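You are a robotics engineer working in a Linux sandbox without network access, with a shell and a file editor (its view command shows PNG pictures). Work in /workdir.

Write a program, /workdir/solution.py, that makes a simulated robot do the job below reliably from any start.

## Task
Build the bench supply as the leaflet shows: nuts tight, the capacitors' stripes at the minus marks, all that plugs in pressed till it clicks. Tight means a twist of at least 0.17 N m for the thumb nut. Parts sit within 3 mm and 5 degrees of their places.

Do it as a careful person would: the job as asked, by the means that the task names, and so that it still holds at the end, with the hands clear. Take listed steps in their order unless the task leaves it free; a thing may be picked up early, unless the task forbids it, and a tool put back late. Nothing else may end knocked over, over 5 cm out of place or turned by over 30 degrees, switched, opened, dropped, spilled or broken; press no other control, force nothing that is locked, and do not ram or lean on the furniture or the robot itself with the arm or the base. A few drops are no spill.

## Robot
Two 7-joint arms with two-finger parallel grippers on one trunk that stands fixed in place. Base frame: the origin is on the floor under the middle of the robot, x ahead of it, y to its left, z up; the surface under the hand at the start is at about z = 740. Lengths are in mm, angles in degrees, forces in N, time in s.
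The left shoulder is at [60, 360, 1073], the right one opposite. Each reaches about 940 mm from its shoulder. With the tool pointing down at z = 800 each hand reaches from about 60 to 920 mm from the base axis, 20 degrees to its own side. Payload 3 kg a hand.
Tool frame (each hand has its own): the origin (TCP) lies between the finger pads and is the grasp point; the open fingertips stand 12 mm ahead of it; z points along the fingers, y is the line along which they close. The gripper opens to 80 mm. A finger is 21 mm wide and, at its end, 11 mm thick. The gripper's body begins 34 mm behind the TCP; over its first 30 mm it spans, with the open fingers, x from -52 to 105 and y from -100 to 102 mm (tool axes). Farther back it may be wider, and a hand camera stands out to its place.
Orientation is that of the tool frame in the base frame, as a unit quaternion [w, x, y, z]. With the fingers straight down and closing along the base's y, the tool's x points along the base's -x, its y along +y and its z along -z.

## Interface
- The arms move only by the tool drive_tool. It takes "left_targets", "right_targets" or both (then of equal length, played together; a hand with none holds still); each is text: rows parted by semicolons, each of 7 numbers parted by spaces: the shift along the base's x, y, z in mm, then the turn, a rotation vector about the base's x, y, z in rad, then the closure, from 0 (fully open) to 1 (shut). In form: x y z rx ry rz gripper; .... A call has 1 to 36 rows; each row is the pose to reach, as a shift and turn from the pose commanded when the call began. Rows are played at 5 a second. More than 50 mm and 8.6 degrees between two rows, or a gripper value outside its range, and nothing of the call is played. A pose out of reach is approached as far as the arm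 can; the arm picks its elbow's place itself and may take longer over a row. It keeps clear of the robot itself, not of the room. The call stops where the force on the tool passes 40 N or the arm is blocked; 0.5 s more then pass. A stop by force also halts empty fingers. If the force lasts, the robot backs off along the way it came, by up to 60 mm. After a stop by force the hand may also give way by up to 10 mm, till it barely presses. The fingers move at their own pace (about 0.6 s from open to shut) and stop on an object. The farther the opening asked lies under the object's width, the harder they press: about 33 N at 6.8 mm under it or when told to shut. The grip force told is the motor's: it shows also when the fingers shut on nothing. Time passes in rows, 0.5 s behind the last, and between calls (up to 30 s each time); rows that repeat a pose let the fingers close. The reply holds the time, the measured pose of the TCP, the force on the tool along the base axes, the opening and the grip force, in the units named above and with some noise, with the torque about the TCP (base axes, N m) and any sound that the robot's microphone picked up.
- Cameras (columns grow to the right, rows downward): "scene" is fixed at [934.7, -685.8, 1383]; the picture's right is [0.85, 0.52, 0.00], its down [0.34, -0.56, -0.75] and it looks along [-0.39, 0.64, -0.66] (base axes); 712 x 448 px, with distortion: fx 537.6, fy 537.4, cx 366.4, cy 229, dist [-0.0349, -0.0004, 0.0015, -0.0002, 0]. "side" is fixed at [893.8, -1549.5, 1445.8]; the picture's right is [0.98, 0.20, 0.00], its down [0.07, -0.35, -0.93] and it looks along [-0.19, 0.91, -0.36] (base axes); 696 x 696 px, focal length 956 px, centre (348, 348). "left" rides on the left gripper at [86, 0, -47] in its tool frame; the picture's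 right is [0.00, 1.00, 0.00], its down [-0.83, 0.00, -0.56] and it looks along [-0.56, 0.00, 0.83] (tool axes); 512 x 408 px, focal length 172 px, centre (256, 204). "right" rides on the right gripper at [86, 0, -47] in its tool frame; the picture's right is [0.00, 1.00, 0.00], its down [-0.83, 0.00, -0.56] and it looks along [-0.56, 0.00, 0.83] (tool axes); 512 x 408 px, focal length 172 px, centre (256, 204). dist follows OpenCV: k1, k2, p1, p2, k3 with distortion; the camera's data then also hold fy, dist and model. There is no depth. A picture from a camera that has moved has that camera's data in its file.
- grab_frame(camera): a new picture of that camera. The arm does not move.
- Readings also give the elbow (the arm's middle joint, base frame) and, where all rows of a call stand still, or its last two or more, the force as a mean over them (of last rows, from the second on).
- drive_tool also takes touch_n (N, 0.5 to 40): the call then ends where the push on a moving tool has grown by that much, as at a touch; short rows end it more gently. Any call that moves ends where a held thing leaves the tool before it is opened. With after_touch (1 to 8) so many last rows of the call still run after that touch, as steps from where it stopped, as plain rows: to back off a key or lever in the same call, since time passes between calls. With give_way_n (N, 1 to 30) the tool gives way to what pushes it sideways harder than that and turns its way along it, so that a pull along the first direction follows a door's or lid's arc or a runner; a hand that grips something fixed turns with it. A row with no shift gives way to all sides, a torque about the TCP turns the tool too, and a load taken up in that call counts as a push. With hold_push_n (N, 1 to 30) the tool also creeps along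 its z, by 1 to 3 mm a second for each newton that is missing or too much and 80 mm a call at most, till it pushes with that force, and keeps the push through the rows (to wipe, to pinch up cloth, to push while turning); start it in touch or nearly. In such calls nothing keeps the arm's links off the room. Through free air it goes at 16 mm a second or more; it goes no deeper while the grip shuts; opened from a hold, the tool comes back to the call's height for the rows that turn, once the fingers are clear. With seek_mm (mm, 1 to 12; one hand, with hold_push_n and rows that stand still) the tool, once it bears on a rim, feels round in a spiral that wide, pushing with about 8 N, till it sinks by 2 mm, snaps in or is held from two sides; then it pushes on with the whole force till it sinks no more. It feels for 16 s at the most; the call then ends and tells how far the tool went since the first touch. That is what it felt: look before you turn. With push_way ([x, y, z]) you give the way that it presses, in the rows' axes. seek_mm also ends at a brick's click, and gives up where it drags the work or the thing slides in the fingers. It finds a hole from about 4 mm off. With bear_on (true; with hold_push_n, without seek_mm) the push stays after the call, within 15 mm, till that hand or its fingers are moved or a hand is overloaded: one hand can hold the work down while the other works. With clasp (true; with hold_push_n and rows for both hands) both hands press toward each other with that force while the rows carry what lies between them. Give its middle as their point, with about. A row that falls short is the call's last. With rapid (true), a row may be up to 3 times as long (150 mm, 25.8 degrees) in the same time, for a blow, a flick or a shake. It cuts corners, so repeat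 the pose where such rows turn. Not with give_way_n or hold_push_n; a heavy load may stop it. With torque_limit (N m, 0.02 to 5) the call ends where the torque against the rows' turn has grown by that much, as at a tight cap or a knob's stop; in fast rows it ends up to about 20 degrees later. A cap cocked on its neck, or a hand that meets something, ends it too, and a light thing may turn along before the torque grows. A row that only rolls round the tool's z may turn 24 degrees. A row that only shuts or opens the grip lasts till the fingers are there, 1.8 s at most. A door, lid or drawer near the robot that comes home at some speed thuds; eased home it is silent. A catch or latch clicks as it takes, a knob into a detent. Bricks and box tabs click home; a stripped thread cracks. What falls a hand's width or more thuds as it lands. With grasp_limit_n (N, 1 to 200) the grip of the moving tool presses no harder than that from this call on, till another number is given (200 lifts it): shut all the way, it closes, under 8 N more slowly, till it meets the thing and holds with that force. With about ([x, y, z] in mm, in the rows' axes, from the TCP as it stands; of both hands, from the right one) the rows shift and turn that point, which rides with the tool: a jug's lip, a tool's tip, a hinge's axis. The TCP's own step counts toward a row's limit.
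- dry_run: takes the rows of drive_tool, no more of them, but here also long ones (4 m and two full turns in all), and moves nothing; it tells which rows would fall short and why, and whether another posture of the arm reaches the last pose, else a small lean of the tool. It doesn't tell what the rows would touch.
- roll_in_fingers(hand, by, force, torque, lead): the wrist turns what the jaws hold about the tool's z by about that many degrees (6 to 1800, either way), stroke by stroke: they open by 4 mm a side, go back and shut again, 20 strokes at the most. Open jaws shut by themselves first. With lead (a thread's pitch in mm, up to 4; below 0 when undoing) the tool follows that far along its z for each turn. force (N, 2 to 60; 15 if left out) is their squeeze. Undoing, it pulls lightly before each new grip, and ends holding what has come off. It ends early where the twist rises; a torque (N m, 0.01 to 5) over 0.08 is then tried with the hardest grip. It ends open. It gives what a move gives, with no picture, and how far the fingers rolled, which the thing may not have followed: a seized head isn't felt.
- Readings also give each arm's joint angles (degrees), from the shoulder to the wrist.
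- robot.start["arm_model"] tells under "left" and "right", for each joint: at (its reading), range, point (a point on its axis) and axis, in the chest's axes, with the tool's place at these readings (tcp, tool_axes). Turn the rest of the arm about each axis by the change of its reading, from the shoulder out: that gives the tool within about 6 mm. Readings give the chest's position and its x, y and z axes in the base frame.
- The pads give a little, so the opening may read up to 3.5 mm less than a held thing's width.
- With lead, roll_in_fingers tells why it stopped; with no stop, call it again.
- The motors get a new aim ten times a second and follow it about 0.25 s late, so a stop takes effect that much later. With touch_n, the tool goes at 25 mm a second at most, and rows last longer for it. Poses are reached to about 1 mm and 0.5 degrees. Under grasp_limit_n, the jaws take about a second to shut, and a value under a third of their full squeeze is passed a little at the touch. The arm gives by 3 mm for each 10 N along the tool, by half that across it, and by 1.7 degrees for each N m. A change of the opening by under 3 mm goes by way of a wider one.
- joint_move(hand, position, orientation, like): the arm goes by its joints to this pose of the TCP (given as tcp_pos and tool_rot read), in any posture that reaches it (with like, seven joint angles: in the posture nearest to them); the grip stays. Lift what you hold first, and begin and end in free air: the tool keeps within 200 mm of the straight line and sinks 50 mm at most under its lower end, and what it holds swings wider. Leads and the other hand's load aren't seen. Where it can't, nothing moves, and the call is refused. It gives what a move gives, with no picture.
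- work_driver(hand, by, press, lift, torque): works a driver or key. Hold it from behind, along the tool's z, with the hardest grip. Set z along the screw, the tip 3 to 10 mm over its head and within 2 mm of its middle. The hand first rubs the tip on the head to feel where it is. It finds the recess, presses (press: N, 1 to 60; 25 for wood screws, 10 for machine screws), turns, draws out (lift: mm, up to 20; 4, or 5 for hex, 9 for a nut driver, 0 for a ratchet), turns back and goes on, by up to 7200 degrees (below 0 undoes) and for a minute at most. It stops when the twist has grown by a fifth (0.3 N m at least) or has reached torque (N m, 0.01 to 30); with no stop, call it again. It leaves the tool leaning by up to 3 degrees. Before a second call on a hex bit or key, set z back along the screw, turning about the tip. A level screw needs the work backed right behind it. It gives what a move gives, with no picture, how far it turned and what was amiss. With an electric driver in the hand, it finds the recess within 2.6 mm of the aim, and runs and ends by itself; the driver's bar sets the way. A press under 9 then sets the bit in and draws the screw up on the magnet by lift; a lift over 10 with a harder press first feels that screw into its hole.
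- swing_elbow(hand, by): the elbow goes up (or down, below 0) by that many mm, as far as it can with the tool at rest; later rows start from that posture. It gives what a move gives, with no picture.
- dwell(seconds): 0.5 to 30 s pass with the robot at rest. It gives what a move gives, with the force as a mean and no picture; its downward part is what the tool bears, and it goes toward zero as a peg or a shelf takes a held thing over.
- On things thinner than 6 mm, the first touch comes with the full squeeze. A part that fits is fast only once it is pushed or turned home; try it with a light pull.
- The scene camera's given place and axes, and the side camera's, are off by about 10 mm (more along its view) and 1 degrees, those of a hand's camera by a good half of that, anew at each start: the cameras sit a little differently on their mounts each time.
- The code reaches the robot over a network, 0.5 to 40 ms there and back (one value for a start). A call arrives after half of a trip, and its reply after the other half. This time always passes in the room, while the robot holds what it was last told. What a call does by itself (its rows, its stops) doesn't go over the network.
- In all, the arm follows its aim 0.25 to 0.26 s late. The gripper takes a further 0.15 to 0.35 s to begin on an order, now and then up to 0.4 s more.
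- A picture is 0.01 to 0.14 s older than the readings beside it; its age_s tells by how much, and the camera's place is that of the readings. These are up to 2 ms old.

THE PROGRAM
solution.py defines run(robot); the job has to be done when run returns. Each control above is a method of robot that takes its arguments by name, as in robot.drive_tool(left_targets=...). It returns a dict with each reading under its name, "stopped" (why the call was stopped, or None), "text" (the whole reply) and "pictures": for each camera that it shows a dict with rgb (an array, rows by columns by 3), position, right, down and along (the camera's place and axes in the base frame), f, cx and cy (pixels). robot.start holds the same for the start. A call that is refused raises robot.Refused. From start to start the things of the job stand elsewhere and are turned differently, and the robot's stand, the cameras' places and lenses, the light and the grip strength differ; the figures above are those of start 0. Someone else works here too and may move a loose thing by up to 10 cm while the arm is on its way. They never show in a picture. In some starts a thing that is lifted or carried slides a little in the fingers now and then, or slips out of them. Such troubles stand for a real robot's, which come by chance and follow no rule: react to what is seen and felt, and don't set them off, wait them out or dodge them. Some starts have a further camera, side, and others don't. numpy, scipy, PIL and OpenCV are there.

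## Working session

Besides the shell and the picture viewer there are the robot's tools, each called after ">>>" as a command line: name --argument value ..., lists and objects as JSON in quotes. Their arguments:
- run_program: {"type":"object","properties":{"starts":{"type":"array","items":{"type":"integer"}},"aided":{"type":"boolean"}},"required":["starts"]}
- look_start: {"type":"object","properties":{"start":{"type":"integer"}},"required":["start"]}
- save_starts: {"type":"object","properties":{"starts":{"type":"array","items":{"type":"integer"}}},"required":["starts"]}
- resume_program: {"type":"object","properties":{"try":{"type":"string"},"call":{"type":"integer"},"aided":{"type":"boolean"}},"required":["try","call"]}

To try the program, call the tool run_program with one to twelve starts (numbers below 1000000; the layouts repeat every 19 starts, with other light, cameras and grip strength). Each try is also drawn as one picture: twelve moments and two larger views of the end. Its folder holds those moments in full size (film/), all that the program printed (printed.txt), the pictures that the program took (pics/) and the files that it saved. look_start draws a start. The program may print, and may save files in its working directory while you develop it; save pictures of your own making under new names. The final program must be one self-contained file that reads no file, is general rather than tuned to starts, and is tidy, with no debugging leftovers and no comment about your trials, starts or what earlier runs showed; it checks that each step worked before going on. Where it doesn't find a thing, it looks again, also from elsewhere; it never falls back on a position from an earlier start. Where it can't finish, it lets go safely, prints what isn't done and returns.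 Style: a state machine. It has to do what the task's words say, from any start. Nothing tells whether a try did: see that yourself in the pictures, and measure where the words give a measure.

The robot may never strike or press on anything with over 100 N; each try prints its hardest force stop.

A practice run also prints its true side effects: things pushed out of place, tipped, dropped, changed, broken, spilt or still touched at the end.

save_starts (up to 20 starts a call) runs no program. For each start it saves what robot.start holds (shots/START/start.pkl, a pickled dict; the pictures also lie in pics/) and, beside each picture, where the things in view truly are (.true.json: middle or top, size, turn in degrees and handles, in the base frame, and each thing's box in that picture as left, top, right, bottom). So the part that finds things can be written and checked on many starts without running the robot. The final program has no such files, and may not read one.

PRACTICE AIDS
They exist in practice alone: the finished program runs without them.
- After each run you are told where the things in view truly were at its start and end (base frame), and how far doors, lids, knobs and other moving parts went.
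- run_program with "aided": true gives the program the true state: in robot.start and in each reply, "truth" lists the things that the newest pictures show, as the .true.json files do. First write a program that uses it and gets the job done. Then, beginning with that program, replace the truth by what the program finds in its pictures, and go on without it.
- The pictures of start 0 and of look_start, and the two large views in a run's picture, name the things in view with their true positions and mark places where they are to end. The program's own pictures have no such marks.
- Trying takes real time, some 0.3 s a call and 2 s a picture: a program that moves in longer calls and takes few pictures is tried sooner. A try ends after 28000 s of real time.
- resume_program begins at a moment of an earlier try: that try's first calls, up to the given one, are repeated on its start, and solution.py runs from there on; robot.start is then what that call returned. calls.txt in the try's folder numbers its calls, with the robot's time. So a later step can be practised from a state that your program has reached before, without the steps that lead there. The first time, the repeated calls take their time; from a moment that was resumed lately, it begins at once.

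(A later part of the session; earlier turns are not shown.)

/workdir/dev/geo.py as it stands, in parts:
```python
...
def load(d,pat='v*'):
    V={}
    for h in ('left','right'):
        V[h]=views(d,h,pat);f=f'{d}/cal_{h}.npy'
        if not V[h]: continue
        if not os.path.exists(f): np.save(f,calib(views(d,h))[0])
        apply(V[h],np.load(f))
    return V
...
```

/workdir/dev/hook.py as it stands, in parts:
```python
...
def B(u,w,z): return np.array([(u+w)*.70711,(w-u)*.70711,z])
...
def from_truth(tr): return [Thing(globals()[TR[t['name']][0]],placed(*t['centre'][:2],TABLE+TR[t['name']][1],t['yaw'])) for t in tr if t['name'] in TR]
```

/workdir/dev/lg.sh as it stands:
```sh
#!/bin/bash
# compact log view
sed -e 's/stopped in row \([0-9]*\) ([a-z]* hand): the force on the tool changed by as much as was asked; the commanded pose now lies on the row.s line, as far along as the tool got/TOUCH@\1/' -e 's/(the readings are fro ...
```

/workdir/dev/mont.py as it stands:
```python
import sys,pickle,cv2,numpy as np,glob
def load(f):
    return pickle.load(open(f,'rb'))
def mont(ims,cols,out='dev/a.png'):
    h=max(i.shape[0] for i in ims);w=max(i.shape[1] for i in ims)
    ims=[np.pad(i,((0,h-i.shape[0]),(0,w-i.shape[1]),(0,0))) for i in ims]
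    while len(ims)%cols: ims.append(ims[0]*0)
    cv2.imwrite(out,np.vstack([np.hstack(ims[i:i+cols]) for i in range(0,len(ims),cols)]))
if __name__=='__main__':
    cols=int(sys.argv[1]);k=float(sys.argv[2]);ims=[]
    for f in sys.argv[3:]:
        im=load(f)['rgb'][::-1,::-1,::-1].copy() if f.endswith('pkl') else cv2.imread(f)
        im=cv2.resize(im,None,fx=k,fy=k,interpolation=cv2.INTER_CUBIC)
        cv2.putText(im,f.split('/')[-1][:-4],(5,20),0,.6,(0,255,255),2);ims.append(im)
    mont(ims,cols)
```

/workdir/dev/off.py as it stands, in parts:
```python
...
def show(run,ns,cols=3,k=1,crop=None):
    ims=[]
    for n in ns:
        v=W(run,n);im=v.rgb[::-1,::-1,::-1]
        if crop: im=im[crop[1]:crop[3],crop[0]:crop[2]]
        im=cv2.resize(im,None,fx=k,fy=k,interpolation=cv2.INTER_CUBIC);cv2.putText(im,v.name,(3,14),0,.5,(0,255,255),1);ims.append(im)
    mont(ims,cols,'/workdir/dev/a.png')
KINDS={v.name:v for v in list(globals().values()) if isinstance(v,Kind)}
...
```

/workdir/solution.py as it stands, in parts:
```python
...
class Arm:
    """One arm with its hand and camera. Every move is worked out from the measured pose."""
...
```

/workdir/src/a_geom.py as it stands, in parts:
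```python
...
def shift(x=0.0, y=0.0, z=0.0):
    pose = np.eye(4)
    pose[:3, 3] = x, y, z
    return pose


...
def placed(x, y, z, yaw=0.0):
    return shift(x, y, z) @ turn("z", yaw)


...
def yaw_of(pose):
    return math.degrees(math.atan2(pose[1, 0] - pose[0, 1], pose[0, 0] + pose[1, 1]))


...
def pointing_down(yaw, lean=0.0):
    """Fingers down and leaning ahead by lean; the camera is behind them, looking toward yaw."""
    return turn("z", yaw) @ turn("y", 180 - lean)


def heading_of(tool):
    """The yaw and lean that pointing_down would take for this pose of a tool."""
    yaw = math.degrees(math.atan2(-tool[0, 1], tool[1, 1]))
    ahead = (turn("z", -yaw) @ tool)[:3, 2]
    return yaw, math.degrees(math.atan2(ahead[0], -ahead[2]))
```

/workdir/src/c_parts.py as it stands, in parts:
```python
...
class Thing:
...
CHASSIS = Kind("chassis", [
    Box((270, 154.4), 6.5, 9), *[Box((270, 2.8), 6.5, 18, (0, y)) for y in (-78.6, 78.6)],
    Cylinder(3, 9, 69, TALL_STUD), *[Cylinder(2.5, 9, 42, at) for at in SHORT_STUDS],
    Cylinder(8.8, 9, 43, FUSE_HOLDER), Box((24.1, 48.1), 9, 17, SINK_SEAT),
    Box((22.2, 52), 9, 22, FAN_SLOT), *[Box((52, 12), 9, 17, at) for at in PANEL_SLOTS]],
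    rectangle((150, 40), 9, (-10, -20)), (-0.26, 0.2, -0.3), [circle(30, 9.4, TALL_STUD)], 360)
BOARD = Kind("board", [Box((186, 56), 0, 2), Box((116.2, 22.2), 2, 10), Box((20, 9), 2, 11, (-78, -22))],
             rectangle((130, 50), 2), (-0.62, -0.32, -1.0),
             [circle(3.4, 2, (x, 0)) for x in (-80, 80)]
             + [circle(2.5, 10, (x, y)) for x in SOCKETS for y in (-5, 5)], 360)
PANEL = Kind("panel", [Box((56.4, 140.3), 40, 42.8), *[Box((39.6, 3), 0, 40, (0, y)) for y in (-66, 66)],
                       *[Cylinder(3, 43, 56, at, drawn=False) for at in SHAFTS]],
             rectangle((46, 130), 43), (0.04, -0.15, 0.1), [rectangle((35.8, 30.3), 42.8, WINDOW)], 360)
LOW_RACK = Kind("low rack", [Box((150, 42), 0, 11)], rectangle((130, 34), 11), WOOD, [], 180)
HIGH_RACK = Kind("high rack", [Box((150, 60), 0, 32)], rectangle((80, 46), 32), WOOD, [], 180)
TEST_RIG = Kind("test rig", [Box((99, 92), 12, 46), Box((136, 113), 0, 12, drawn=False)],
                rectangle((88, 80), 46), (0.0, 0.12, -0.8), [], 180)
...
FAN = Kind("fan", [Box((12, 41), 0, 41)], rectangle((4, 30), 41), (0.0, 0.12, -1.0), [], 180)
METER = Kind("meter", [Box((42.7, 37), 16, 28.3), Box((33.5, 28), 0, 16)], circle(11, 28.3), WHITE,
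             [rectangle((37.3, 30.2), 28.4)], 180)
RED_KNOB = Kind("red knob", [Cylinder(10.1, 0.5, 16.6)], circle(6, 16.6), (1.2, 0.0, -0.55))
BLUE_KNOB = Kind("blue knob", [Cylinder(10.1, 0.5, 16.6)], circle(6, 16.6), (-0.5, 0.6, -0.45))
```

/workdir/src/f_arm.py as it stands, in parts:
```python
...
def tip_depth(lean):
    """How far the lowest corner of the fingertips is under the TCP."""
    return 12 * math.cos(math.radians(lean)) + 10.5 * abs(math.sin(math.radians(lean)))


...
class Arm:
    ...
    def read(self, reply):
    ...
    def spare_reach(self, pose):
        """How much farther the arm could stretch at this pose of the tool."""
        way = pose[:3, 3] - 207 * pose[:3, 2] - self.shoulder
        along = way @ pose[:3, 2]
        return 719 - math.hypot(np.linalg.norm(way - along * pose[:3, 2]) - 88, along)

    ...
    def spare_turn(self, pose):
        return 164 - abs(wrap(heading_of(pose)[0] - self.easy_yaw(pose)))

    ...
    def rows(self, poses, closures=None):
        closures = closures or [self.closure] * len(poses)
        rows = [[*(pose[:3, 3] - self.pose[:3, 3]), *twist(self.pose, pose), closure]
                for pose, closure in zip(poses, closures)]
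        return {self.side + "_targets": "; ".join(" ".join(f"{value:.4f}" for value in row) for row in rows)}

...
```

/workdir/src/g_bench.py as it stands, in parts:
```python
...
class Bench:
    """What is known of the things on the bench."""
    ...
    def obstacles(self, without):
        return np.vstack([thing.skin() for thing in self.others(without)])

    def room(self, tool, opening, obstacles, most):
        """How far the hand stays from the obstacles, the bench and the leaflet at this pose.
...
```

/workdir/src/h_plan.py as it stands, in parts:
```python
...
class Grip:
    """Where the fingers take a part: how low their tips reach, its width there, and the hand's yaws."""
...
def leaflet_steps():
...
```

```bash
cd /workdir && dev/lg.sh runs/013_start1/log.txt | cut -c1-260 | awk '/SAVED fuse/{f=1} f' | head -150
```

```text
SAVED fuse carrier call 485
   #486 t=893 drive r n=23 last=[300.9, -218.8, -3.6]  -> 898.4 -220.5 83.9 F[0.4, -0.1, -0.5] M[0.03, 0.0, 0.01] op 25.4 g 0 stops so far: 3, the hardest at 42 N
refit fan [901.2 -215.9 -0.0 | yaw -38.8 tilt 0.0] -> [900.5 -215.3 -0.0 | yaw -39.7 tilt 0.0] 0.88
   #488 t=894 drive r n=2 last=[-0.4, 2.1, -32.9]  -> 898.3 -216.9 50.3 F[0.1, -0.8, -0.2] M[0.03, -0.02, 0.02] op 25.4 g 0 stops so far: 3, the hardest at 42 N
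   #489 t=895 drive r n=3 last=[-0.3, -1.5, -7.3] {touch_n: 5} -> 897.7 -219.8 43.7 F[0.4, -1.9, -0.2] M[0.07, 0.0, 0.03] op 25.4 g 0 stops so far: 3, the hardest at 42 N
   #490 t=896 drive r n=3 last=[0.3, 1.4, -4.7] {touch_n: 5} -> 897.3 -217.9 38.9 F[-0.3, -0.2, 0.4] M[0.05, -0.01, 0.01] op 25.4 g 0 stops so far: 3, the hardest at 42 N
at grasp err [-0.1 -0.8  0.1]
   #491 t=898 drive r n=2 last=[0.0, 0.0, 0.0]  -> 897.3 -217.9 39.0 F[0.0, -1.3, -0.4] M[0.03, -0.03, 0.01] op 11.1 g 43 stops so far: 3, the hardest at 42 N
   #492 t=899 drive r n=2 last=[0.0, 0.0, 0.0]  -> 897.3 -217.9 39.0 F[0.4, 0.4, 0.9] M[-0.01, -0.02, -0.01] op 11.1 g 42 stops so far: 3, the hardest at 42 N
   #493 t=900 drive r n=3 last=[0.0, 0.0, 10.0]  -> 897.9 -217.5 48.8 F[0.1, 0.7, -0.3] M[0.01, 0.03, 0.0] op 11.1 g 42 stops so far: 3, the hardest at 42 N
   #494 t=901 drive r n=2 last=[0.0, 0.0, 30.0]  -> 897.6 -217.4 77.7 F[1.0, 0.1, -0.4] M[0.0, -0.05, 0.0] op 11.1 g 43 stops so far: 3, the hardest at 42 N
inhand fan [ 0.24 -0.54  0.12] 0.72 free [-0.34 -0.09  0.82] [-0.   0.3 -0.7] 0.93
   #496 t=905 drive r n=15 last=[-239.7, 157.3, 8.3]  -> 657.8 -60.5 86.0 F[-0.5, -0.2, -0.9] M[-0.02, 0.0, -0.02] op 11.1 g 43 stops so far: 3, the hardest at 42 N
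inhand fan [-0.04 -0.37 -0.02] 0.8 free [0.65 0.45 0.6 ] [-0.   1.2 -1.2] 0.98
refit chassis [598.6 -62.7 -0.0 | yaw -41.2 tilt 0.0] -> [598.6 -62.1 -0.0 | yaw -41.2 tilt 0.0] 0.75
   #498 t=906 drive r n=5 last=[0.2, 0.9, -17.0]  -> 658.9 -59.2 69.9 F[0.2, -0.1, -0.7] M[-0.03, -0.02, -0.02] op 11.1 g 43 stops so far: 3, the hardest at 42 N
   #499 t=908 drive r n=4 last=[-0.9, -0.4, -4.9] {touch_n: 4} -> 657.2 -59.5 65.0 F[-0.1, 0.0, 0.0] M[0.0, 0.01, 0.0] op 11.1 g 43 stops so far: 3, the hardest at 42 N
above err [-0.6 -0.3 17. ] [ 0.1 -0.  -0.4]
   #500 t=909 drive r n=2 last=[0.8, -0.1, -2.5] {touch_n: 4} -> 658.2 -59.9 62.4 F[-0.6, -0.2, -0.3] M[0.0, -0.04, 0.02] op 11.1 g 43 stops so far: 3, the hardest at 42 N
above err [ 0.5 -0.2 14.4] [-0.2 -0.2 -0. ]
   #501 t=912 drive r n=13 last=[-0.2, 0.3, -16.4] {touch_n: 4} -> 658.2 -59.6 47.8 F[-0.3, -0.1, 0.4] M[-0.05, 0.0, -0.02] op 11.1 g 43 stops so far: 3, the hardest at 42 N / TOUCH@13
down 4 err [ 0.1  0.3 -0.2] [ 0.1  0.2 -0.1]
   #502 t=914 drive r n=6 last=[-0.2, 0.0, -5.2] {touch_n: 8} -> 658.2 -59.6 47.8 F[-0.1, -0.6, 0.1] M[-0.01, 0.0, -0.03] op 11.1 g 43 stops so far: 3, the hardest at 42 N / TOUCH@5
down 8 err [ 0.1  0.3 -0.2] [ 0.1  0.2 -0.1]
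   #503 t=916 drive r n=8 last=[-0.2, 0.0, -7.0] {touch_n: 14} -> 658.2 -59.4 47.6 F[-1.2, -0.4, 13.2] M[0.01, 0.04, 0.02] op 11.1 g 43 stops so far: 3, the hardest at 42 N
down 14 err [ 0.3  0.3 -0.4] [ 0.  -0.4 -0.2]
   #504 t=918 drive r n=9 last=[-0.2, -0.2, -8.6] {touch_n: 20} -> 658.7 -59.9 47.8 F[-6.1, -2.2, 28.2] M[-0.07, 0.18, 0.05] op 11.0 g 43 stops so far: 3, the hardest at 42 N
down 20 err [ 0.8  0.3 -0.2] [ 0.1 -0.   0.3]
   #505 t=920 drive r n=12 last=[-0.7, 0.3, -11.2] {touch_n: 28} -> 659.1 -60.1 47.8 F[-3.1, -0.8, 5.1] M[0.04, 0.01, 0.03] op 11.1 g 43 stops so far: 4, the hardest at 44 N / stopped in row 8 (right hand): the force on the tool passed its limit at 44 N 
down 28 err [ 1.4  0.6 -0.2] [ 0.4 -0.2  0.2]
   #506 t=924 drive r n=14 last=[-1.1, 0.5, -13.6] {touch_n: 36} -> 659.1 -60.1 47.6 F[-6.4, -3.4, 28.3] M[-0.11, 0.14, -0.05] op 11.1 g 43 stops so far: 4, the hardest at 44 N
down 36 err [ 1.4  0.7 -0.4] [ 0.5 -0.3 -0. ]
   #508 t=926 drive r n=2 last=[0.0, 0.0, 0.0]  -> 659.0 -60.1 47.8 F[-0.3, -0.7, 0.2] M[0.01, 0.01, -0.04] op 21.0 g 0 heard: pop / stops so far: 4, the hardest at 44 N
   #509 t=927 drive r n=3 last=[0.0, 0.0, 10.0]  -> 658.5 -59.1 43.9 F[1.3, -1.0, -0.1] M[0.0, 0.01, 0.06] op 21.0 g 0 stops so far: 4, the hardest at 44 N
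   #510 t=928 drive r n=2 last=[0.0, 0.0, 35.0]  -> 658.7 -59.8 77.8 F[0.4, -0.1, -0.9] M[0.03, 0.03, 0.05] op 20.9 g 0 stops so far: 4, the hardest at 44 N
placed fan [ 1.4  0.8 -0.5] 1.0
SAVED fan call 511
   #512 t=935 drive r n=30 last=[-158.7, -390.2, 232.2]  -> 499.7 -449.7 310.2 F[0.2, -0.5, 0.4] M[0.0, -0.01, 0.01] op 20.9 g 0 stops so far: 4, the hardest at 44 N
   #513 t=940 drive l n=22 last=[343.8, -322.8, -217.6]  -> 693.2 76.7 91.9 F[-1.6, 0.0, -0.4] M[0.01, -0.01, -0.02] op 37.1 g 0 stops so far: 4, the hardest at 44 N
refit panel [732.1 30.3 -0.0 | yaw 40.3 tilt 0.0] -> [732.1 31.0 -0.0 | yaw 39.9 tilt 0.0] 0.52
   #515 t=941 drive l n=2 last=[0.2, 0.5, -32.9]  -> 693.0 76.9 59.1 F[0.3, 0.2, -0.4] M[0.0, -0.01, -0.01] op 37.1 g 0 stops so far: 4, the hardest at 44 N
   #516 t=942 drive l n=4 last=[0.4, 0.3, -8.1] {touch_n: 5} -> 694.1 76.8 51.7 F[-0.3, -0.2, 0.1] M[-0.03, 0.03, -0.01] op 37.1 g 0 stops so far: 4, the hardest at 44 N
   #517 t=943 drive l n=3 last=[-0.7, 0.4, -4.7] {touch_n: 5} -> 693.4 77.4 46.4 F[0.4, -0.7, -0.6] M[0.0, 0.0, 0.05] op 37.1 g 0 stops so far: 4, the hardest at 44 N
at grasp err [-0.1  0.1  0.6]
   #518 t=945 drive l n=2 last=[0.0, 0.0, 0.0]  -> 693.5 77.4 46.6 F[0.0, 0.9, 0.8] M[0.06, 0.02, 0.01] op 17.7 g 43 stops so far: 4, the hardest at 44 N
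   #519 t=946 drive l n=2 last=[0.0, 0.0, 0.0]  -> 693.5 77.4 46.6 F[0.3, -0.1, 0.9] M[0.1, 0.04, -0.01] op 17.7 g 44 stops so far: 4, the hardest at 44 N
   #520 t=947 drive l n=3 last=[0.0, 0.0, 10.0]  -> 693.0 77.3 56.5 F[0.0, -0.5, -1.4] M[0.03, 0.01, -0.01] op 17.7 g 43 stops so far: 4, the hardest at 44 N
   #521 t=948 drive l n=2 last=[0.0, 0.0, 30.0]  -> 693.7 77.7 86.6 F[-0.1, 0.8, -0.9] M[0.03, 0.03, 0.03] op 17.7 g 44 stops so far: 4, the hardest at 44 N
inhand panel [ 0.2  -0.98 -0.01] 0.71 free [-0.27 -1.02  0.35] [ 0.  -0.5  0.1] 0.74
   #523 t=953 drive l n=21 last=[20.7, -161.2, 2.0]  -> 713.9 -83.3 87.9 F[0.2, 0.2, -0.8] M[0.01, -0.01, 0.01] op 17.7 g 43 stops so far: 4, the hardest at 44 N
inhand panel [-0.22 -1.07 -0.  ] 0.7 free [-0.09 -1.07 -0.  ] [ 0.   0.1 -0.2] 0.66
refit chassis [598.6 -62.1 -0.0 | yaw -41.2 tilt 0.0] -> [598.8 -63.1 -0.0 | yaw -41.1 tilt 0.0] 0.61
   #525 t=955 drive l n=5 last=[0.6, -1.0, -16.3]  -> 714.3 -85.7 71.9 F[0.0, 0.8, -0.3] M[0.04, -0.06, 0.0] op 17.7 g 43 stops so far: 4, the hardest at 44 N
   #526 t=956 drive l n=4 last=[0.2, 1.4, -4.3] {touch_n: 4} -> 714.9 -83.2 67.5 F[-0.5, -0.1, -0.4] M[0.01, -0.05, 0.01] op 17.7 g 43 stops so far: 4, the hardest at 44 N
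above err [-0.6  1.  12. ] [-0.1  0.2 -0.1]
   #527 t=957 drive l n=3 last=[-0.4, -1.1, -2.4] {touch_n: 4} -> 714.8 -84.2 65.9 F[0.1, -0.2, 0.1] M[0.06, -0.03, 0.0] op 17.7 g 42 stops so far: 4, the hardest at 44 N
above err [0.3 0.6 9.9] [ 0.4 -0.3 -0.1]
   #528 t=960 drive l n=10 last=[-0.3, -0.1, -12.3] {touch_n: 4} -> 714.7 -83.7 56.8 F[0.6, 0.1, 0.8] M[0.03, -0.02, 0.03] op 17.7 g 43 stops so far: 4, the hardest at 44 N / TOUCH@9
down 4 err [-0.1  0.3  1.5] [-0.3 -0.2  0.1]
   #529 t=962 drive l n=7 last=[-0.2, -0.6, -6.6] {touch_n: 8} -> 715.0 -83.7 55.8 F[0.4, 0.9, -0.8] M[0.01, -0.07, 0.01] op 17.7 g 43 heard: snap / stops so far: 4, the hardest at 44 N / TOUCH@6
down 8 err [-0.   0.8  0.2] [-0.   0.   0.1]
   #530 t=964 drive l n=8 last=[-0.5, -0.6, -7.4] {touch_n: 14} -> 715.0 -83.7 55.7 F[0.5, 3.3, 11.5] M[0.07, 0.19, -0.08] op 17.7 g 43 stops so far: 4, the hardest at 44 N
down 14 err [0.1 0.7 0.2] [-0.1 -0.1  0.1]
   #531 t=966 drive l n=10 last=[-0.5, -0.6, -9.1] {touch_n: 20} -> 715.1 -83.9 55.3 F[1.6, 0.6, 0.2] M[0.0, -0.02, 0.1] op 17.7 g 44 stops so far: 4, the hardest at 44 N / TOUCH@10
down 20 err [ 0.4  0.7 -0.2] [-0.  -0.2  0.1]
   #532 t=969 drive l n=12 last=[-0.6, -0.4, -11.1] {touch_n: 28} -> 715.7 -84.2 55.1 F[-4.8, 5.5, 18.6] M[0.08, 0.17, -0.06] op 17.7 g 43 heard: pop / stops so far: 4, the hardest at 44 N
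down 28 err [ 1.1  0.9 -0.6] [ 0.1 -0.3  0.1]
   #533 t=972 drive l n=14 last=[-1.2, -0.1, -13.3] {touch_n: 36} -> 717.0 -85.3 51.8 F[-10.6, 8.3, 33.2] M[0.08, 0.01, -0.08] op 17.7 g 43 stops so far: 4, the hardest at 44 N
down 36 err [ 3.1  1.  -4. ] [ 0.2 -0.5  0.2]
   #535 t=975 drive l n=2 last=[0.0, 0.0, 0.0]  -> 717.0 -85.2 51.9 F[-0.3, -0.6, 0.8] M[0.01, -0.02, -0.02] op 27.9 g 0 stops so far: 4, the hardest at 44 N
   #536 t=976 drive l n=3 last=[0.0, 0.0, 10.0]  -> 713.6 -84.7 40.7 F[0.8, 1.1, 2.4] M[-0.11, 0.09, 0.01] op 27.9 g 0 heard: snap / stops so far: 4, the hardest at 44 N
   #537 t=977 drive l n=2 last=[0.0, 0.0, 35.0]  -> 713.4 -85.1 75.5 F[-0.2, -0.3, -0.5] M[0.03, 0.06, 0.02] op 27.9 g 0 stops so far: 4, the hardest at 44 N
placed panel [ 4.2  1.1 -4.4] 0.6
SAVED panel call 538
   #539 t=983 drive l n=28 last=[-363.4, 485.1, 234.5]  -> 350.6 400.1 310.1 F[-0.1, -0.4, -0.9] M[0.0, 0.02, 0.0] op 27.9 g 0 stops so far: 4, the hardest at 44 N
   #540 t=990 drive r n=27 last=[362.7, 288.4, -236.2]  -> 861.8 -160.9 73.9 F[-0.6, 0.6, -1.0] M[0.03, -0.01, -0.02] op 57.0 g 0 stops so far: 4, the hardest at 44 N
refit meter [862.4 -161.3 0.0 | yaw -22.7 tilt 0.0] -> [862.6 -160.7 0.0 | yaw -22.8 tilt 0.0] 0.92
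   #542 t=991 drive r n=2 last=[0.8, 0.2, -32.9]  -> 863.3 -161.0 41.2 F[-0.3, -0.4, 0.6] M[0.06, -0.01, -0.01] op 57.0 g 0 stops so far: 4, the hardest at 44 N
   #543 t=992 drive r n=4 last=[-0.7, 0.3, -8.2] {touch_n: 5} -> 862.4 -160.8 33.6 F[1.0, -0.7, -0.2] M[-0.03, 0.05, 0.04] op 57.0 g 0 stops so far: 4, the hardest at 44 N
   #544 t=993 drive r n=3 last=[0.2, 0.1, -4.6] {touch_n: 5} -> 862.7 -160.0 28.2 F[-0.3, 0.5, 0.4] M[0.01, -0.02, 0.03] op 57.0 g 0 stops so far: 4, the hardest at 44 N
at grasp err [ 0.2 -0.2  1. ]
   #545 t=995 drive r n=2 last=[0.0, 0.0, 0.0]  -> 862.6 -160.1 28.0 F[0.3, -0.1, -0.1] M[-0.03, 0.02, 0.0] op 42.8 g 43 stops so far: 4, the hardest at 44 N
   #546 t=996 drive r n=2 last=[0.0, 0.0, 0.0]  -> 862.6 -160.1 28.0 F[0.0, -0.5, -0.9] M[0.0, -0.01, 0.01] op 42.8 g 43 stops so far: 4, the hardest at 44 N
   #547 t=997 drive r n=3 last=[0.0, 0.0, 10.0]  -> 862.7 -160.3 38.2 F[0.5, 0.3, -0.6] M[-0.02, 0.01, -0.01] op 42.8 g 43 stops so far: 4, the hardest at 44 N
   #548 t=998 drive r n=2 last=[0.0, 0.0, 30.0]  -> 862.8 -161.1 68.5 F[0.8, -0.4, -0.5] M[-0.01, 0.03, -0.01] op 42.8 g 43 stops so far: 4, the hardest at 44 N
inhand meter [-0.06  0.06 -0.03] 0.71 free [-1.28 -0.09  0.76] [-0. -0. -0.] 0.81
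   #550 t=1001 drive r n=11 last=[-165.1, 57.8, 36.5]  -> 697.5 -103.4 105.1 F[0.6, 0.5, -0.1] M[0.01, 0.0, 0.04] op 42.8 g 43 stops so far: 4, the hardest at 44 N
inhand meter [ 0.46 -0.31  0.21] 0.64 free [-0.31 -0.42  0.99] [-0.   0.4 -0.3] 0.89
refit panel [674.9 -129.5 9.0 | yaw -41.1 tilt 0.0] -> [673.6 -129.0 9.0 | yaw -41.3 tilt 0.0] 0.5
   #552 t=1003 drive r n=5 last=[-1.0, 0.5, -17.1]  -> 696.6 -102.2 88.5 F[0.2, 0.2, 0.3] M[0.01, 0.0, 0.02] op 42.8 g 44 stops so far: 4, the hardest at 44 N
   #553 t=1005 drive r n=4 last=[-0.1, -0.7, -4.5] {touch_n: 4} -> 696.5 -103.4 83.3 F[-0.2, -0.4, -0.2] M[0.0, 0.01, 0.01] op 42.8 g 43 stops so far: 4, the hardest at 44 N
above err [ 0.5 -0.3 19.3] [ 0.1 -0.4  0.5]
   #554 t=1006 drive r n=2 last=[-0.0, 0.5, -1.8] {touch_n: 4} -> 696.8 -103.2 81.8 F[0.4, -0.1, -0.2] M[0.01, -0.01, 0.03] op 42.8 g 43 stops so far: 4, the hardest at 44 N
above err [ 0.2  0.1 17.8] [ 0.2  0.4 -0.2]
   #555 t=1007 drive r n=15 last=[-0.3, 0.3, -19.8] {touch_n: 4} -> 696.6 -102.6 80.5 F[-0.5, 0.3, 0.9] M[-0.03, -0.02, -0.01] op 42.8 g 43 stops so far: 4, the hardest at 44 N / TOUCH@5
down 4 err [-0.3  0.3 16.5] [ 0.1  0.4 -0. ]
   #556 t=1013 drive r n=3 last=[0.0, 0.0, 0.0] {hold_push_n: 8, seek_mm: 3, push_way: [0, 0, -1]} -> 699.0 -101.4 67.5 F[-0.6, 0.8, 1.2] M[0.0, 0.0, 0.03] op 42.8 g 43 the right tool went since the first touch: [2.3, 1.1, -12.8] / stops so far: 4, the hardest
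seek err [0.8 3.  3.5] [ 0.3  0.1 -0.2]
   #557 t=1015 drive r n=10 last=[-2.5, -1.5, -8.9] {touch_n: 8} -> 698.9 -101.4 67.5 F[0.1, -0.6, 0.7] M[-0.03, -0.01, -0.02] op 42.8 g 43 stops so far: 4, the hardest at 44 N / TOUCH@6
down 8 err [0.8 3.  3.5] [ 0.5 -0.  -0.1]
   #558 t=1017 drive r n=12 last=[-2.4, -1.5, -10.7] {touch_n: 14} -> 699.2 -101.3 67.5 F[1.5, 0.8, 1.2] M[-0.03, -0.06, 0.04] op 42.8 g 43 stops so far: 4, the hardest at 44 N / TOUCH@10
down 14 err [1.  2.8 3.5] [-0.4 -0.  -0.1]
   #559 t=1020 drive r n=13 last=[-2.7, -1.6, -12.5] {touch_n: 20} -> 698.9 -101.4 67.5 F[0.2, 0.7, 2.0] M[0.0, 0.05, 0.02] op 42.8 g 43 stops so far: 4, the hardest at 44 N / TOUCH@13
down 20 err [0.8 3.  3.5] [ 0.6 -0.1 -0.1]
   #560 t=1024 drive r n=16 last=[-2.4, -1.5, -14.9] {touch_n: 28} -> 698.9 -101.4 67.1 F[-2.7, 2.6, 26.6] M[0.08, 0.27, -0.03] op 42.8 g 43 stops so far: 4, the hardest at 44 N
down 28 err [0.9 3.1 3.1] [ 0.8 -0.2 -0.1]
   #561 t=1027 drive r n=18 last=[-2.4, -1.5, -16.9] {touch_n: 36} -> 699.8 -101.4 67.3 F[-1.8, -0.2, 4.1] M[0.0, 0.11, -0.05] op 42.8 g 43 stops so far: 5, the hardest at 44 N / stopped in row 11 (right hand): the force on the tool passed its limit at 42 N 
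down 36 err [1.5 3.6 3.3] [ 0.6 -0.1 -0.1]
   #563 t=1028 drive r n=2 last=[0.0, 0.0, 0.0]  -> 700.1 -101.6 67.3 F[0.5, 0.0, 3.7] M[0.02, 0.03, 0.0] op 52.9 g 0 stops so far: 5, the hardest at 44 N
   #564 t=1029 drive r n=3 last=[0.0, 0.0, 10.0]  -> 699.6 -101.2 76.0 F[-0.4, -0.8, -0.1] M[0.01, -0.02, -0.02] op 52.9 g 0 stops so far: 5, the hardest at 44 N
   #565 t=1030 drive r n=2 last=[0.0, 0.0, 35.0]  -> 699.7 -101.6 111.3 F[-0.7, 0.6, 1.1] M[-0.01, 0.03, 0.05] op 52.9 g 0 stops so far: 5, the hardest at 44 N
placed meter [0.8 3.9 2. ] 1.0
SAVED meter call 566
   #567 t=1033 drive r n=9 last=[124.7, 39.5, -48.3]  -> 797.0 -71.3 128.5 F[-0.6, -0.6, -0.2] M[0.01, -0.04, 0.02] op 34.2 g 0 stops so far: 5, the hardest at 44 N
TRAVEL FAILED time: 1032.9
left_tcp_pos: [350.0, 400.7, 1050.2]
left_tool_rot: [0.0, 0.002, 1.0, 0.0]
left_wrist_force: [-0.5, 0.2, 0.1]
left_moment: [0.01, 0.0, 0.0]
left_opening: 27.9
left_grasp_force: 0.2
left_joint angles: [-38.5, -53.4, 28.7, 161.8, 24.3, 69.8, -29.6]
left_elbow: [-79.9, 199.4, 1318.3]
right_tcp_pos: [797.0, -71.3, 868.5]
right_tool_rot: [-0.082, 0.917, 0.282, 0.272]
right_wrist_force: [-0.6, -0.6, -0.2]
right_moment: [0.01, -0.04, 0.02]
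right_opening: 34.2
right_grasp_force: 0.0
right_joint angles: [60.7, 64.5, -53.5, 83.6, 89.2, 39.1, 118.5]
right_elbow: [267.8, -124.8, 1165.4]
right hand out of reach, approached as far as the arm can: row 5 (row 5: joint 7 at its end (1 is at the shoulder); short by 15.0 mm and 2.0 degrees)
right joints allow a turn about the tools z of: [0.0, -320.0]
chest position: [0.1, 0.1, 1073.0]
chest axes: [[1.0, 0.0, 0.0], [0.0, 1.0, 0.0], [0.0, 0.0, 1.0]]
stops so far: 5, the hardest at 44 N
refit red knob [824.4 -62.1 -0.0 | yaw -60.0 tilt 0.0] -> [824.5 -63.0 -0.0 | yaw -60.0 tilt 0.0] 0.72
   #569 t=1035 drive r n=6 last=[27.5, 8.3, -98.5]  -> 804.4 -69.2 104.8 F[-0.1, -0.6, 0.6] M[-0.01, -0.01, 0.04] op 34.2 g 0 stops so far: 5, the hardest at 44 N
   #570 t=1038 drive r n=33 last=[20.1, 6.2, -82.8] {touch_n: 5} -> 809.7 -67.2 79.7 F[0.1, -0.5, -0.6] M[0.01, 0.01, -0.01] op 34.2 g 0 stops so far: 5, the hardest at 44 N
   #571 t=1041 drive r n=32 last=[14.8, 4.2, -61.7] {touch_n: 5} -> 813.9 -65.5 65.5 F[1.2, 0.2, 0.6] M[-0.01, 0.0, 0.03] op 34.2 g 0 stops so far: 5, the hardest at 44 N
at grasp err [ 18.7  -3.2 -44.9]
   #572 t=1042 drive r n=2 last=[0.0, 0.0, 0.0]  -> 813.7 -65.1 65.4 F[0.4, -1.4, 0.3] M[0.01, -0.02, 0.02] op 0.0 g 34 stops so far: 5, the hardest at 44 N
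   #573 t=1043 drive r n=2 last=[0.0, 0.0, 0.0]  -> 813.7 -65.1 65.5 F[-0.9, 0.8, -0.4] M[0.0, -0.01, 0.0] op 0.0 g 33 stops so far: 5, the hardest at 44 N
   #574 t=1044 drive r n=3 last=[0.0, 0.0, 10.0]  -> 813.1 -65.5 76.2 F[0.2, 0.1, -0.8] M[0.0, -0.02, -0.03] op 0.0 g 33 stops so far: 5, the hardest at 44 N
   #575 t=1045 drive r n=2 last=[0.0, 0.0, 30.0]  -> 813.0 -65.6 75.9 F[-0.7, -0.6, 0.2] M[-0.01, 0.0, -0.01] op 0.0 g 33 stops so far: 5, the hardest at 44 N
inhand red knob [-0.6   1.65 -0.42] 0.55 free [-1.8   2.06  0.58] [-0.  -5.3 -1.9] 0.55
   #577 t=1046 drive r n=11 last=[-155.9, -77.5, 79.6]  -> 812.8 -65.7 83.8 F[0.3, 0.3, 1.4] M[-0.02, 0.01, 0.05] op 0.0 g 33 stops so far: 5, the hardest at 44 N
TRAVEL FAILED time: 1045.8
left_tcp_pos: [350.1, 400.7, 1050.2]
left_tool_rot: [0.0, 0.002, 1.0, 0.0]
```

```bash
cd /workdir && python3 -c "
exec(open('dev/off.py').read())
show('014_start0',range(1,19),cols=4,k=0.8)
"
```

```text
(no output)
```

View /workdir/dev/a.png

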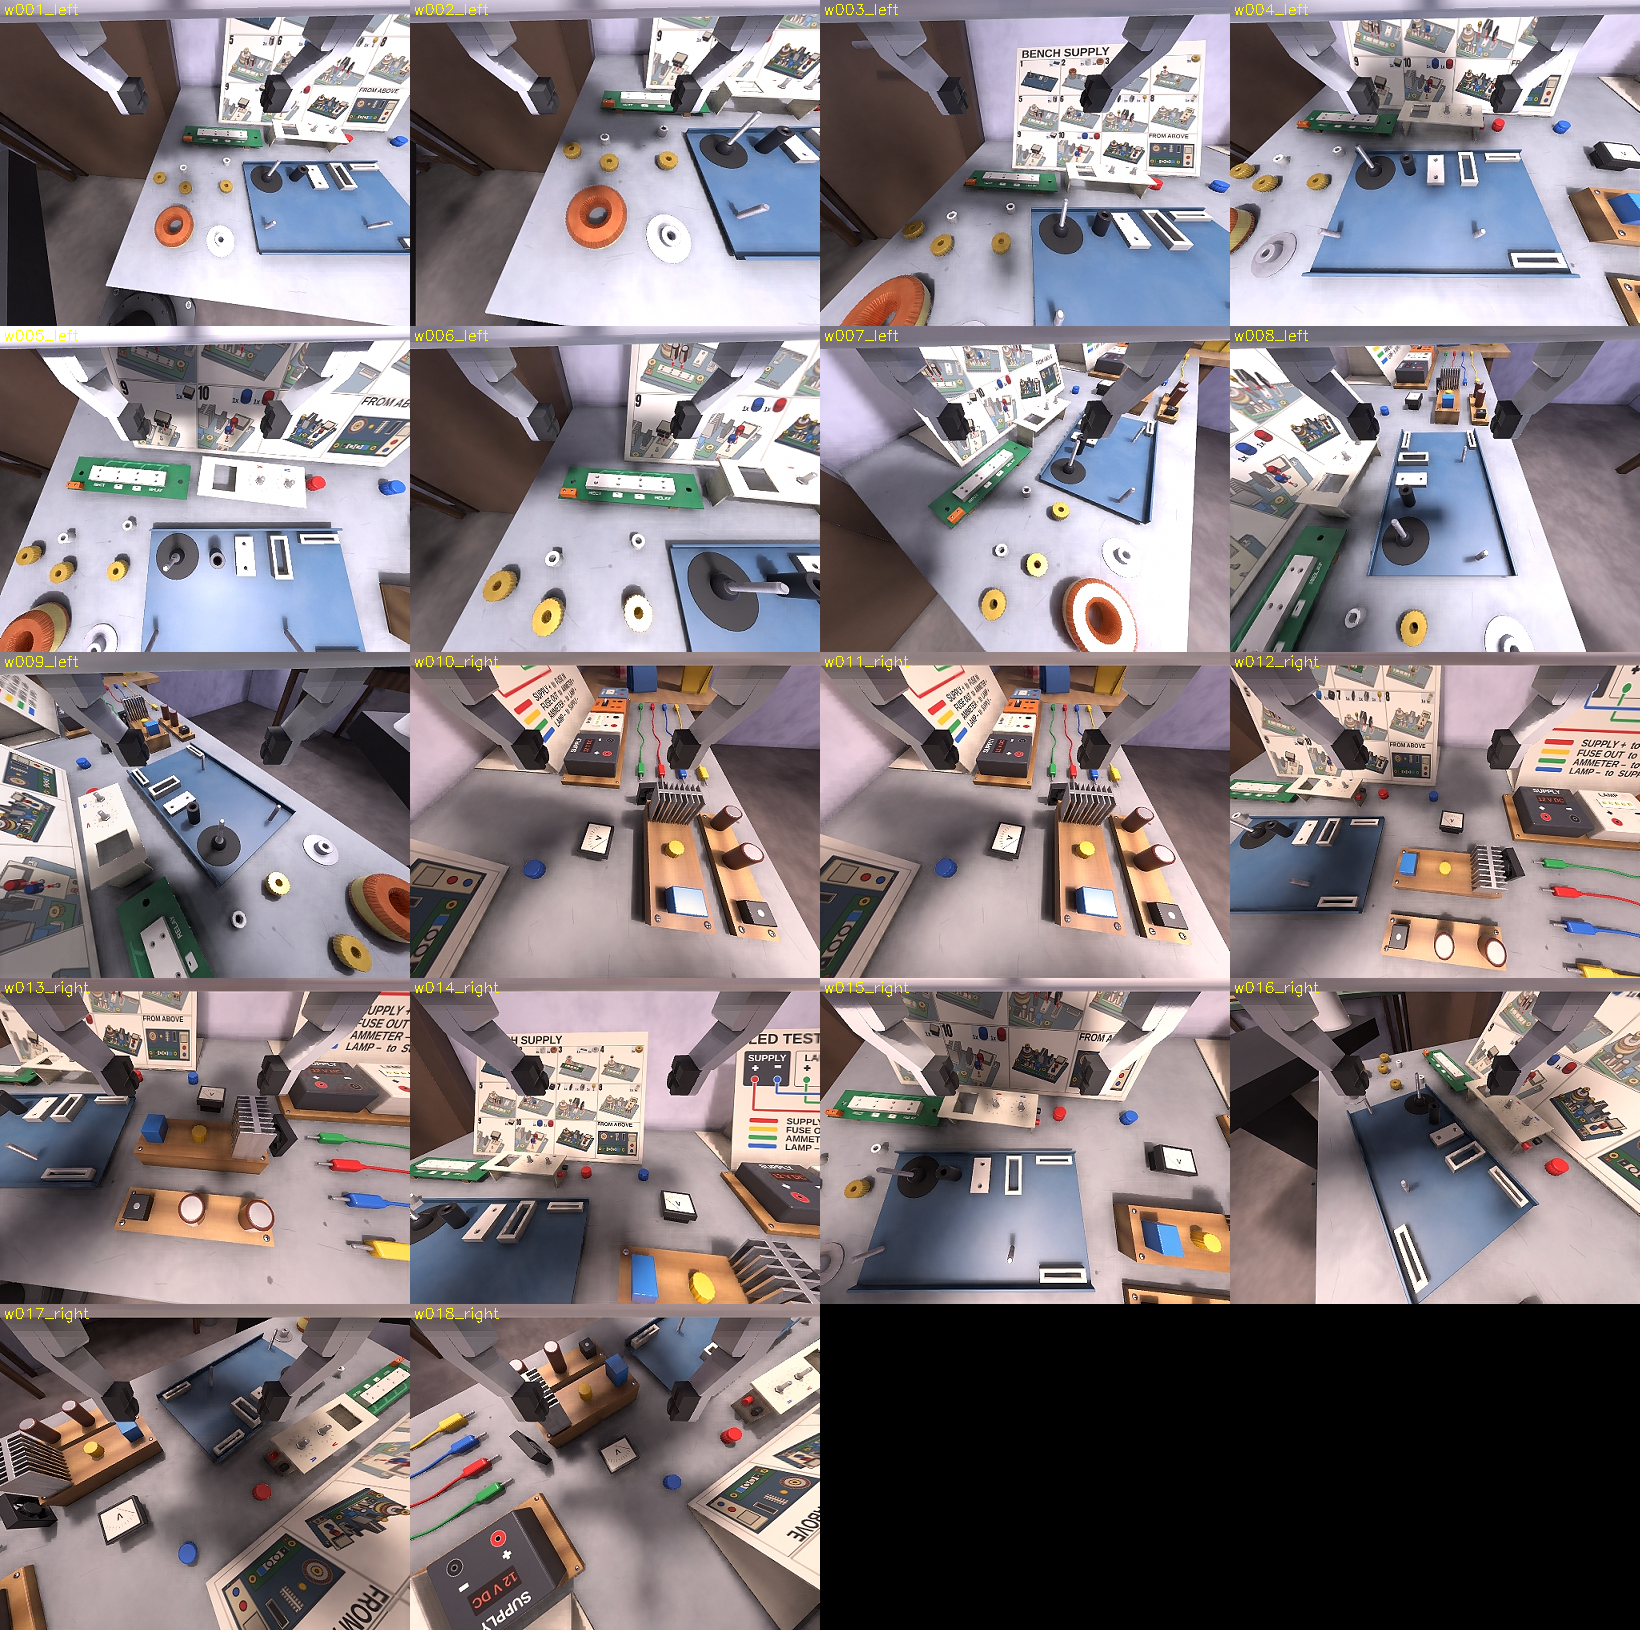

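```bash
cd /workdir && cat > dev/d4.py <<'E'
exec(open('/workdir/dev/off.py').read())
class R: start=pickle.load(open('shots/1/start.pkl','rb'))
def uw(p): return np.round([(p[0]-p[1])*.7071,(p[0]+p[1])*.7071,p[2]-740])
for f in sorted(glob.glob('dev/b_*.pkl')):
    S=pickle.load(open(f,'rb'));T=[Thing(KINDS[n],p) for n,p in S['things']]
    n,m=S['leaflet'];print(f,'leaflet',n.round(2),'foot dist of things:')
    print('   ',[(t.kind.name[:6],uw(t.pose[:3,3])[:2].tolist(),round(yaw_of(t.pose)),round((t.pose[:3,3]-m)@n)) for t in T if t.kind in(RED_KNOB,BLUE_KNOB,FAN,METER,PANEL,BOARD,CHASSIS,TEST_RIG,HIGH_RACK,LOW_RACK)])
E
python3 dev/d4.py; python3 - <<'E'
import json,numpy as np
for s in range(19):
    T=json.load(open(f'/workdir/shots/{s}/pics/000_scene.true.json'))['things']
    o=[]
    for t in T:
        if t['name'] in('cooling fan','supply chassis'):
            p=t['centre'];o.append((t['name'][:7],round((p[0]-p[1])*.7071),round((p[0]+p[1])*.7071),t['yaw']))
    print(s,o)
E
```

```text
dev/b_005_start10.pkl leaflet [-0.62 -0.6   0.5 ] foot dist of things:
    [('chassi', [480.0, 373.0], -38, 183), ('board', [275.0, 540.0], -45, 48), ('panel', [472.0, 526.0], 41, 52), ('meter', [720.0, 507.0], -43, 65), ('fan', [663.0, 504.0], -38, 68), ('red kn', [717.0, 457.0], -38, 108), ('blue k', [595.0, 558.0], -38, 22), ('high r', [720.0, 392.0], -45, 164), ('low ra', [720.0, 314.0], -45, 231), ('test r', [913.0, 524.0], -45, 47)]
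dev/b_005_start4.pkl leaflet [-0.62 -0.61  0.49] foot dist of things:
    [('chassi', [482.0, 375.0], -55, 193), ('board', [274.0, 541.0], -45, 55), ('panel', [473.0, 540.0], 48, 49), ('meter', [717.0, 491.0], -37, 90), ('fan', [663.0, 491.0], -41, 90), ('red kn', [620.0, 510.0], -55, 74), ('blue k', [637.0, 550.0], -55, 39), ('high r', [720.0, 397.0], -45, 172), ('low ra', [720.0, 316.0], -45, 243), ('test r', [912.0, 525.0], -45, 60)]
dev/b_014_start0.pkl leaflet [-0.63 -0.63  0.46] foot dist of things:
    [('chassi', [464.0, 399.0], -39, 177), ('board', [276.0, 541.0], -45, 56), ('panel', [457.0, 542.0], 43, 50), ('meter', [726.0, 489.0], -50, 97), ('fan', [818.0, 415.0], -33, 163), ('red kn', [566.0, 558.0], -39, 36), ('blue k', [685.0, 561.0], -39, 33), ('high r', [719.0, 398.0], -45, 178), ('low ra', [721.0, 317.0], -45, 250), ('test r', [911.0, 525.0], -45, 65)]
dev/b_014_start2.pkl leaflet [-0.62 -0.6   0.51] foot dist of things:
    [('chassi', [482.0, 352.0], -43, 204), ('board', [275.0, 541.0], -45, 51), ('panel', [510.0, 499.0], 48, 77), ('meter', [689.0, 494.0], -16, 79), ('fan', [825.0, 425.0], -54, 136), ('red kn', [619.0, 510.0], -43, 65), ('blue k', [703.0, 556.0], -43, 25), ('high r', [720.0, 397.0], -45, 162), ('low ra', [720.0, 315.0], -44, 232), ('test r', [911.0, 524.0], -45, 49)]
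dev/b_014_start5.pkl leaflet [-0.62 -0.62  0.48] foot dist of things:
    [('chassi', [479.0, 387.0], -56, 183), ('board', [275.0, 540.0], -45, 55), ('panel', [497.0, 538.0], 44, 50), ('meter', [717.0, 496.0], -35, 87), ('fan', [784.0, 484.0], -23, 98), ('red kn', [639.0, 562.0], -56, 29), ('blue k', [655.0, 506.0], -56, 78), ('high r', [720.0, 393.0], -45, 177), ('low ra', [720.0, 316.0], -45, 245), ('test r', [912.0, 525.0], -45, 62)]
dev/b_014_start8.pkl leaflet [-0.6  -0.63  0.49] foot dist of things:
    [('chassi', [461.0, 375.0], -50, 187), ('board', [275.0, 540.0], -45, 47), ('panel', [498.0, 525.0], 41, 57), ('meter', [631.0, 506.0], -47, 75), ('fan', [797.0, 519.0], -29, 67), ('red kn', [612.0, 556.0], -50, 32), ('blue k', [684.0, 533.0], -50, 53), ('high r', [720.0, 398.0], -45, 171), ('low ra', [720.0, 316.0], -44, 242), ('test r', [907.0, 521.0], -135, 67)]
0 [('supply ', 464, 399, -40.0), ('cooling', 819, 414, -34.0)]
1 [('supply ', 467, 379, -41.0), ('cooling', 790, 484, -39.0)]
2 [('supply ', 482, 351, -43.0), ('cooling', 826, 426, -53.0)]
3 [('supply ', 463, 356, -41.0), ('cooling', 641, 499, -44.0)]
4 [('supply ', 482, 375, -55.0), ('cooling', 663, 491, -41.0)]
5 [('supply ', 479, 386, -56.0), ('cooling', 784, 484, -23.0)]
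6 [('supply ', 471, 392, -46.0), ('cooling', 839, 385, -53.0)]
7 [('supply ', 464, 356, -48.0), ('cooling', 731, 554, -30.0)]
8 [('supply ', 461, 375, -50.0), ('cooling', 798, 519, -27.0)]
9 [('supply ', 462, 359, -50.0), ('cooling', 817, 441, -20.0)]
10 [('supply ', 481, 373, -37.0), ('cooling', 662, 505, -37.0)]
11 [('supply ', 475, 373, -51.0), ('cooling', 769, 532, -44.0)]
12 [('supply ', 461, 387, -48.0), ('cooling', 802, 509, -66.0)]
13 [('supply ', 462, 387, -50.0), ('cooling', 754, 548, -58.0)]
14 [('supply ', 479, 372, -47.0), ('cooling', 832, 384, -58.0)]
15 [('supply ', 477, 381, -51.0), ('cooling', 839, 409, -59.0)]
16 [('supply ', 473, 368, -44.0), ('cooling', 747, 508, -13.0)]
17 [('supply ', 469, 360, -46.0), ('cooling', 814, 515, -48.0)]
18 [('supply ', 460, 390, -47.0), ('cooling', 744, 554, -38.0)]
```

```bash
cd /workdir && OMP_NUM_THREADS=1 python3 dev/d3.py dev/b_014_start0.pkl dev/b_014_start8.pkl
```

```text
014_start0 30s spac l0.97; spac l0.98; tran l0.03; ; boar l0.97; clam l0.99; thum l0.99; thum l0.98; thum l0.97; capa r0.96; capa r0.61/-30; rela r0.94; rect r0.98; fuse r0.91/10; heat r0.97; fan r0.69/-20; pane r0.95; mete r0.35/-38(12,5); VIA [('r', np.float64(0.39), -38), ('r', np.float64(0.95), 0)]; red  NONE; VIA [('r', np.float64(0.98), 0)]; blue r0.51/-38
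014_start8 22s spac l0.97; spac l0.98; tran l0.03; ; boar l0.96; clam l0.99; thum l0.99; thum l0.98; thum l0.97; capa r0.96; capa r0.61/-30; rela r0.94; rect r0.98; fuse r0.91/10; heat r0.97; fan NONE; VIA [('r', np.float64(1.0), 0)]; pane r0.95; mete r0.75/10; red  r0.74/-30; blue r0.77/-30
```

```bash
cd /workdir && cat > dev/d5.py <<'E'
exec(open('/workdir/dev/off.py').read())
class R: start=pickle.load(open('shots/1/start.pkl','rb'))
arms=[Arm(R,h,[]) for h in('left','right')]
def load(f,upto):
    S=pickle.load(open(f,'rb'));T=[Thing(KINDS[n],p) for n,p in S['things']];b=Bench(T[0]);b.things=T;b.leaflet=S['leaflet'];done=[]
    for st in leaflet_steps():
        if st.kind is upto: break
        t=[t for t in b.all(st.kind) if t not in done][0];t.pose=b.all(st.base)[0].pose@st.seat;done.append(t)
    return b
def table(b,t,grips,leans,top=8):
    ob=b.obstacles(t);rows=[]
    for a in arms:
      for g in grips:
        for lean in leans:
            for yaw in g.yaws:
                T=t.pose@shift(*g.at,g.tip+tip_depth(lean))@pointing_down(yaw,lean);r=a.spare_reach(T)
                if r>-5: rows.append((a.side[0],g.tip,g.width,lean,round(heading_of(T)[0]),round(r),round(a.spare_turn(T)),round(b.room(T,g.width+8,ob,15),1)))
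    rows.sort(key=lambda r:-min(r[5]/2,(r[6]+15)/2,r[7]))
    for r in rows[:top]: print('   ',r)
if __name__=='__main__':
    L=(0,5,-5,10,-10,15,-15,20,-20,25,-25,30,-30,-38,-45,-52,-60)
    for upto in(PANEL,METER,RED_KNOB):
        b=load('dev/b_014_start0.pkl',upto);print('red knob before',upto.name);table(b,b.all(RED_KNOB)[0],[Grip(3,20.2,range(0,360,5)),Grip(8,20.2,range(0,360,5))],L,5)
    for s in range(19):
        T=json.load(open(f'/workdir/shots/{s}/pics/000_scene.true.json'))['things'];f=[t for t in from_truth(T) if t.kind is FAN][0]
        b=load('dev/b_014_start8.pkl',FAN);b.things=[t for t in b.things if t.kind not in(METER,RED_KNOB,BLUE_KNOB)];b.all(TEST_RIG)[0].pose=placed(*B(911,525,740),-45)
        t=b.all(FAN)[0];t.pose=f.pose;print('fan',s);table(b,t,[Grip(24,12,ALONG),Grip(24,41,ACROSS),Grip(30,12,ALONG),Grip(30,41,ACROSS)],L,2)
E
OMP_NUM_THREADS=1 python3 dev/d5.py
```

```text
red knob before panel
    ('r', 8, 20.2, -45, -89, 19, 14, 3.9)
    ('r', 8, 20.2, 20, 71, 24, 160, 2.4)
    ('r', 3, 20.2, -45, -89, 18, 14, 1.8)
    ('r', 8, 20.2, 20, 66, 28, 162, 1.7)
    ('r', 8, 20.2, 15, 76, 13, 156, 1.6)
red knob before meter
    ('l', 8, 20.2, -25, -164, 29, 75, 7.1)
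    ('r', 8, 20.2, -25, -164, 50, 40, 7.1)
    ('l', 8, 20.2, -25, -159, 25, 81, 5.4)
    ('r', 8, 20.2, -25, -159, 51, 35, 5.4)
    ('l', 3, 20.2, -25, -164, 28, 75, 4.8)
red knob before red knob
    ('l', 8, 20.2, -25, -164, 29, 75, 7.1)
    ('r', 8, 20.2, -25, -164, 50, 40, 7.1)
    ('l', 8, 20.2, -25, -159, 25, 81, 5.4)
    ('r', 8, 20.2, -25, -159, 51, 35, 5.4)
    ('l', 3, 20.2, -25, -164, 28, 75, 4.8)
fan 0
    ('r', 30, 41, -25, 146, 41, 72, 15.0)
    ('r', 30, 41, -30, 146, 49, 73, 15.0)
fan 1
    ('r', 30, 41, -52, 141, 19, 87, 9.4)
    ('r', 30, 41, -45, 141, 16, 86, 15.0)
fan 2
    ('r', 30, 41, -38, 127, 21, 95, 13.8)
    ('r', 30, 12, 30, 37, 42, 155, 9.3)
fan 3
    ('r', 24, 12, 10, 46, 40, 147, 15.0)
    ('r', 24, 41, -15, 136, 31, 96, 15.0)
fan 4
    ('r', 24, 12, 10, 49, 36, 152, 15.0)
    ('r', 24, 41, -15, 139, 32, 91, 15.0)
fan 5
    ('r', 30, 41, -38, 157, 30, 67, 15.0)
    ('r', 30, 41, -45, 157, 37, 68, 15.0)
fan 6
    ('r', 24, 12, 15, 37, 33, 155, 15.0)
    ('r', 24, 12, 20, 37, 43, 156, 15.0)
fan 7
    ('r', 30, 12, -60, -120, 1, -7, 13.6)
    ('r', 24, 12, -60, -120, -1, -7, 9.3)
fan 8
    ('r', 30, 41, -60, 153, 4, 75, 2.4)
    ('r', 30, 41, -52, 153, 2, 74, 9.4)
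fan 9
    ('r', 24, 41, -30, 160, 37, 59, 15.0)
    ('r', 30, 41, -25, 160, 30, 58, 15.0)
fan 10
    ('r', 24, 41, -20, 143, 30, 88, 15.0)
    ('r', 24, 41, -25, 143, 36, 89, 15.0)
fan 11
    ('r', 30, 12, -45, -134, 6, -10, 1.4)
    ('r', 30, 12, -38, -134, 0, -10, 7.1)
fan 12
    ('r', 30, 12, -45, -156, 16, 12, 12.1)
    ('r', 24, 12, -45, -156, 14, 12, 8.0)
fan 13
    ('r', 30, 12, -52, -148, 11, 7, 15.0)
    ('r', 30, 12, -60, -148, 11, 7, 15.0)
fan 14
    ('r', 24, 41, -25, 122, 33, 96, 15.0)
    ('r', 24, 41, -30, 122, 37, 97, 15.0)
fan 15
    ('r', 24, 12, 20, 31, 30, 149, 15.0)
    ('r', 30, 12, 20, 31, 31, 149, 15.0)
fan 16
    ('r', 24, 41, -38, 167, 34, 59, 15.0)
    ('r', 30, 41, -38, 167, 35, 59, 15.0)
fan 17
    ('r', 30, 12, -60, -138, 3, -11, 1.5)
    ('r', 30, 12, -52, -138, 0, -10, 7.1)
fan 18
    ('r', 24, 12, -60, -128, 2, -15, 7.0)
    ('r', 30, 12, -60, -128, 4, -15, 8.2)
```

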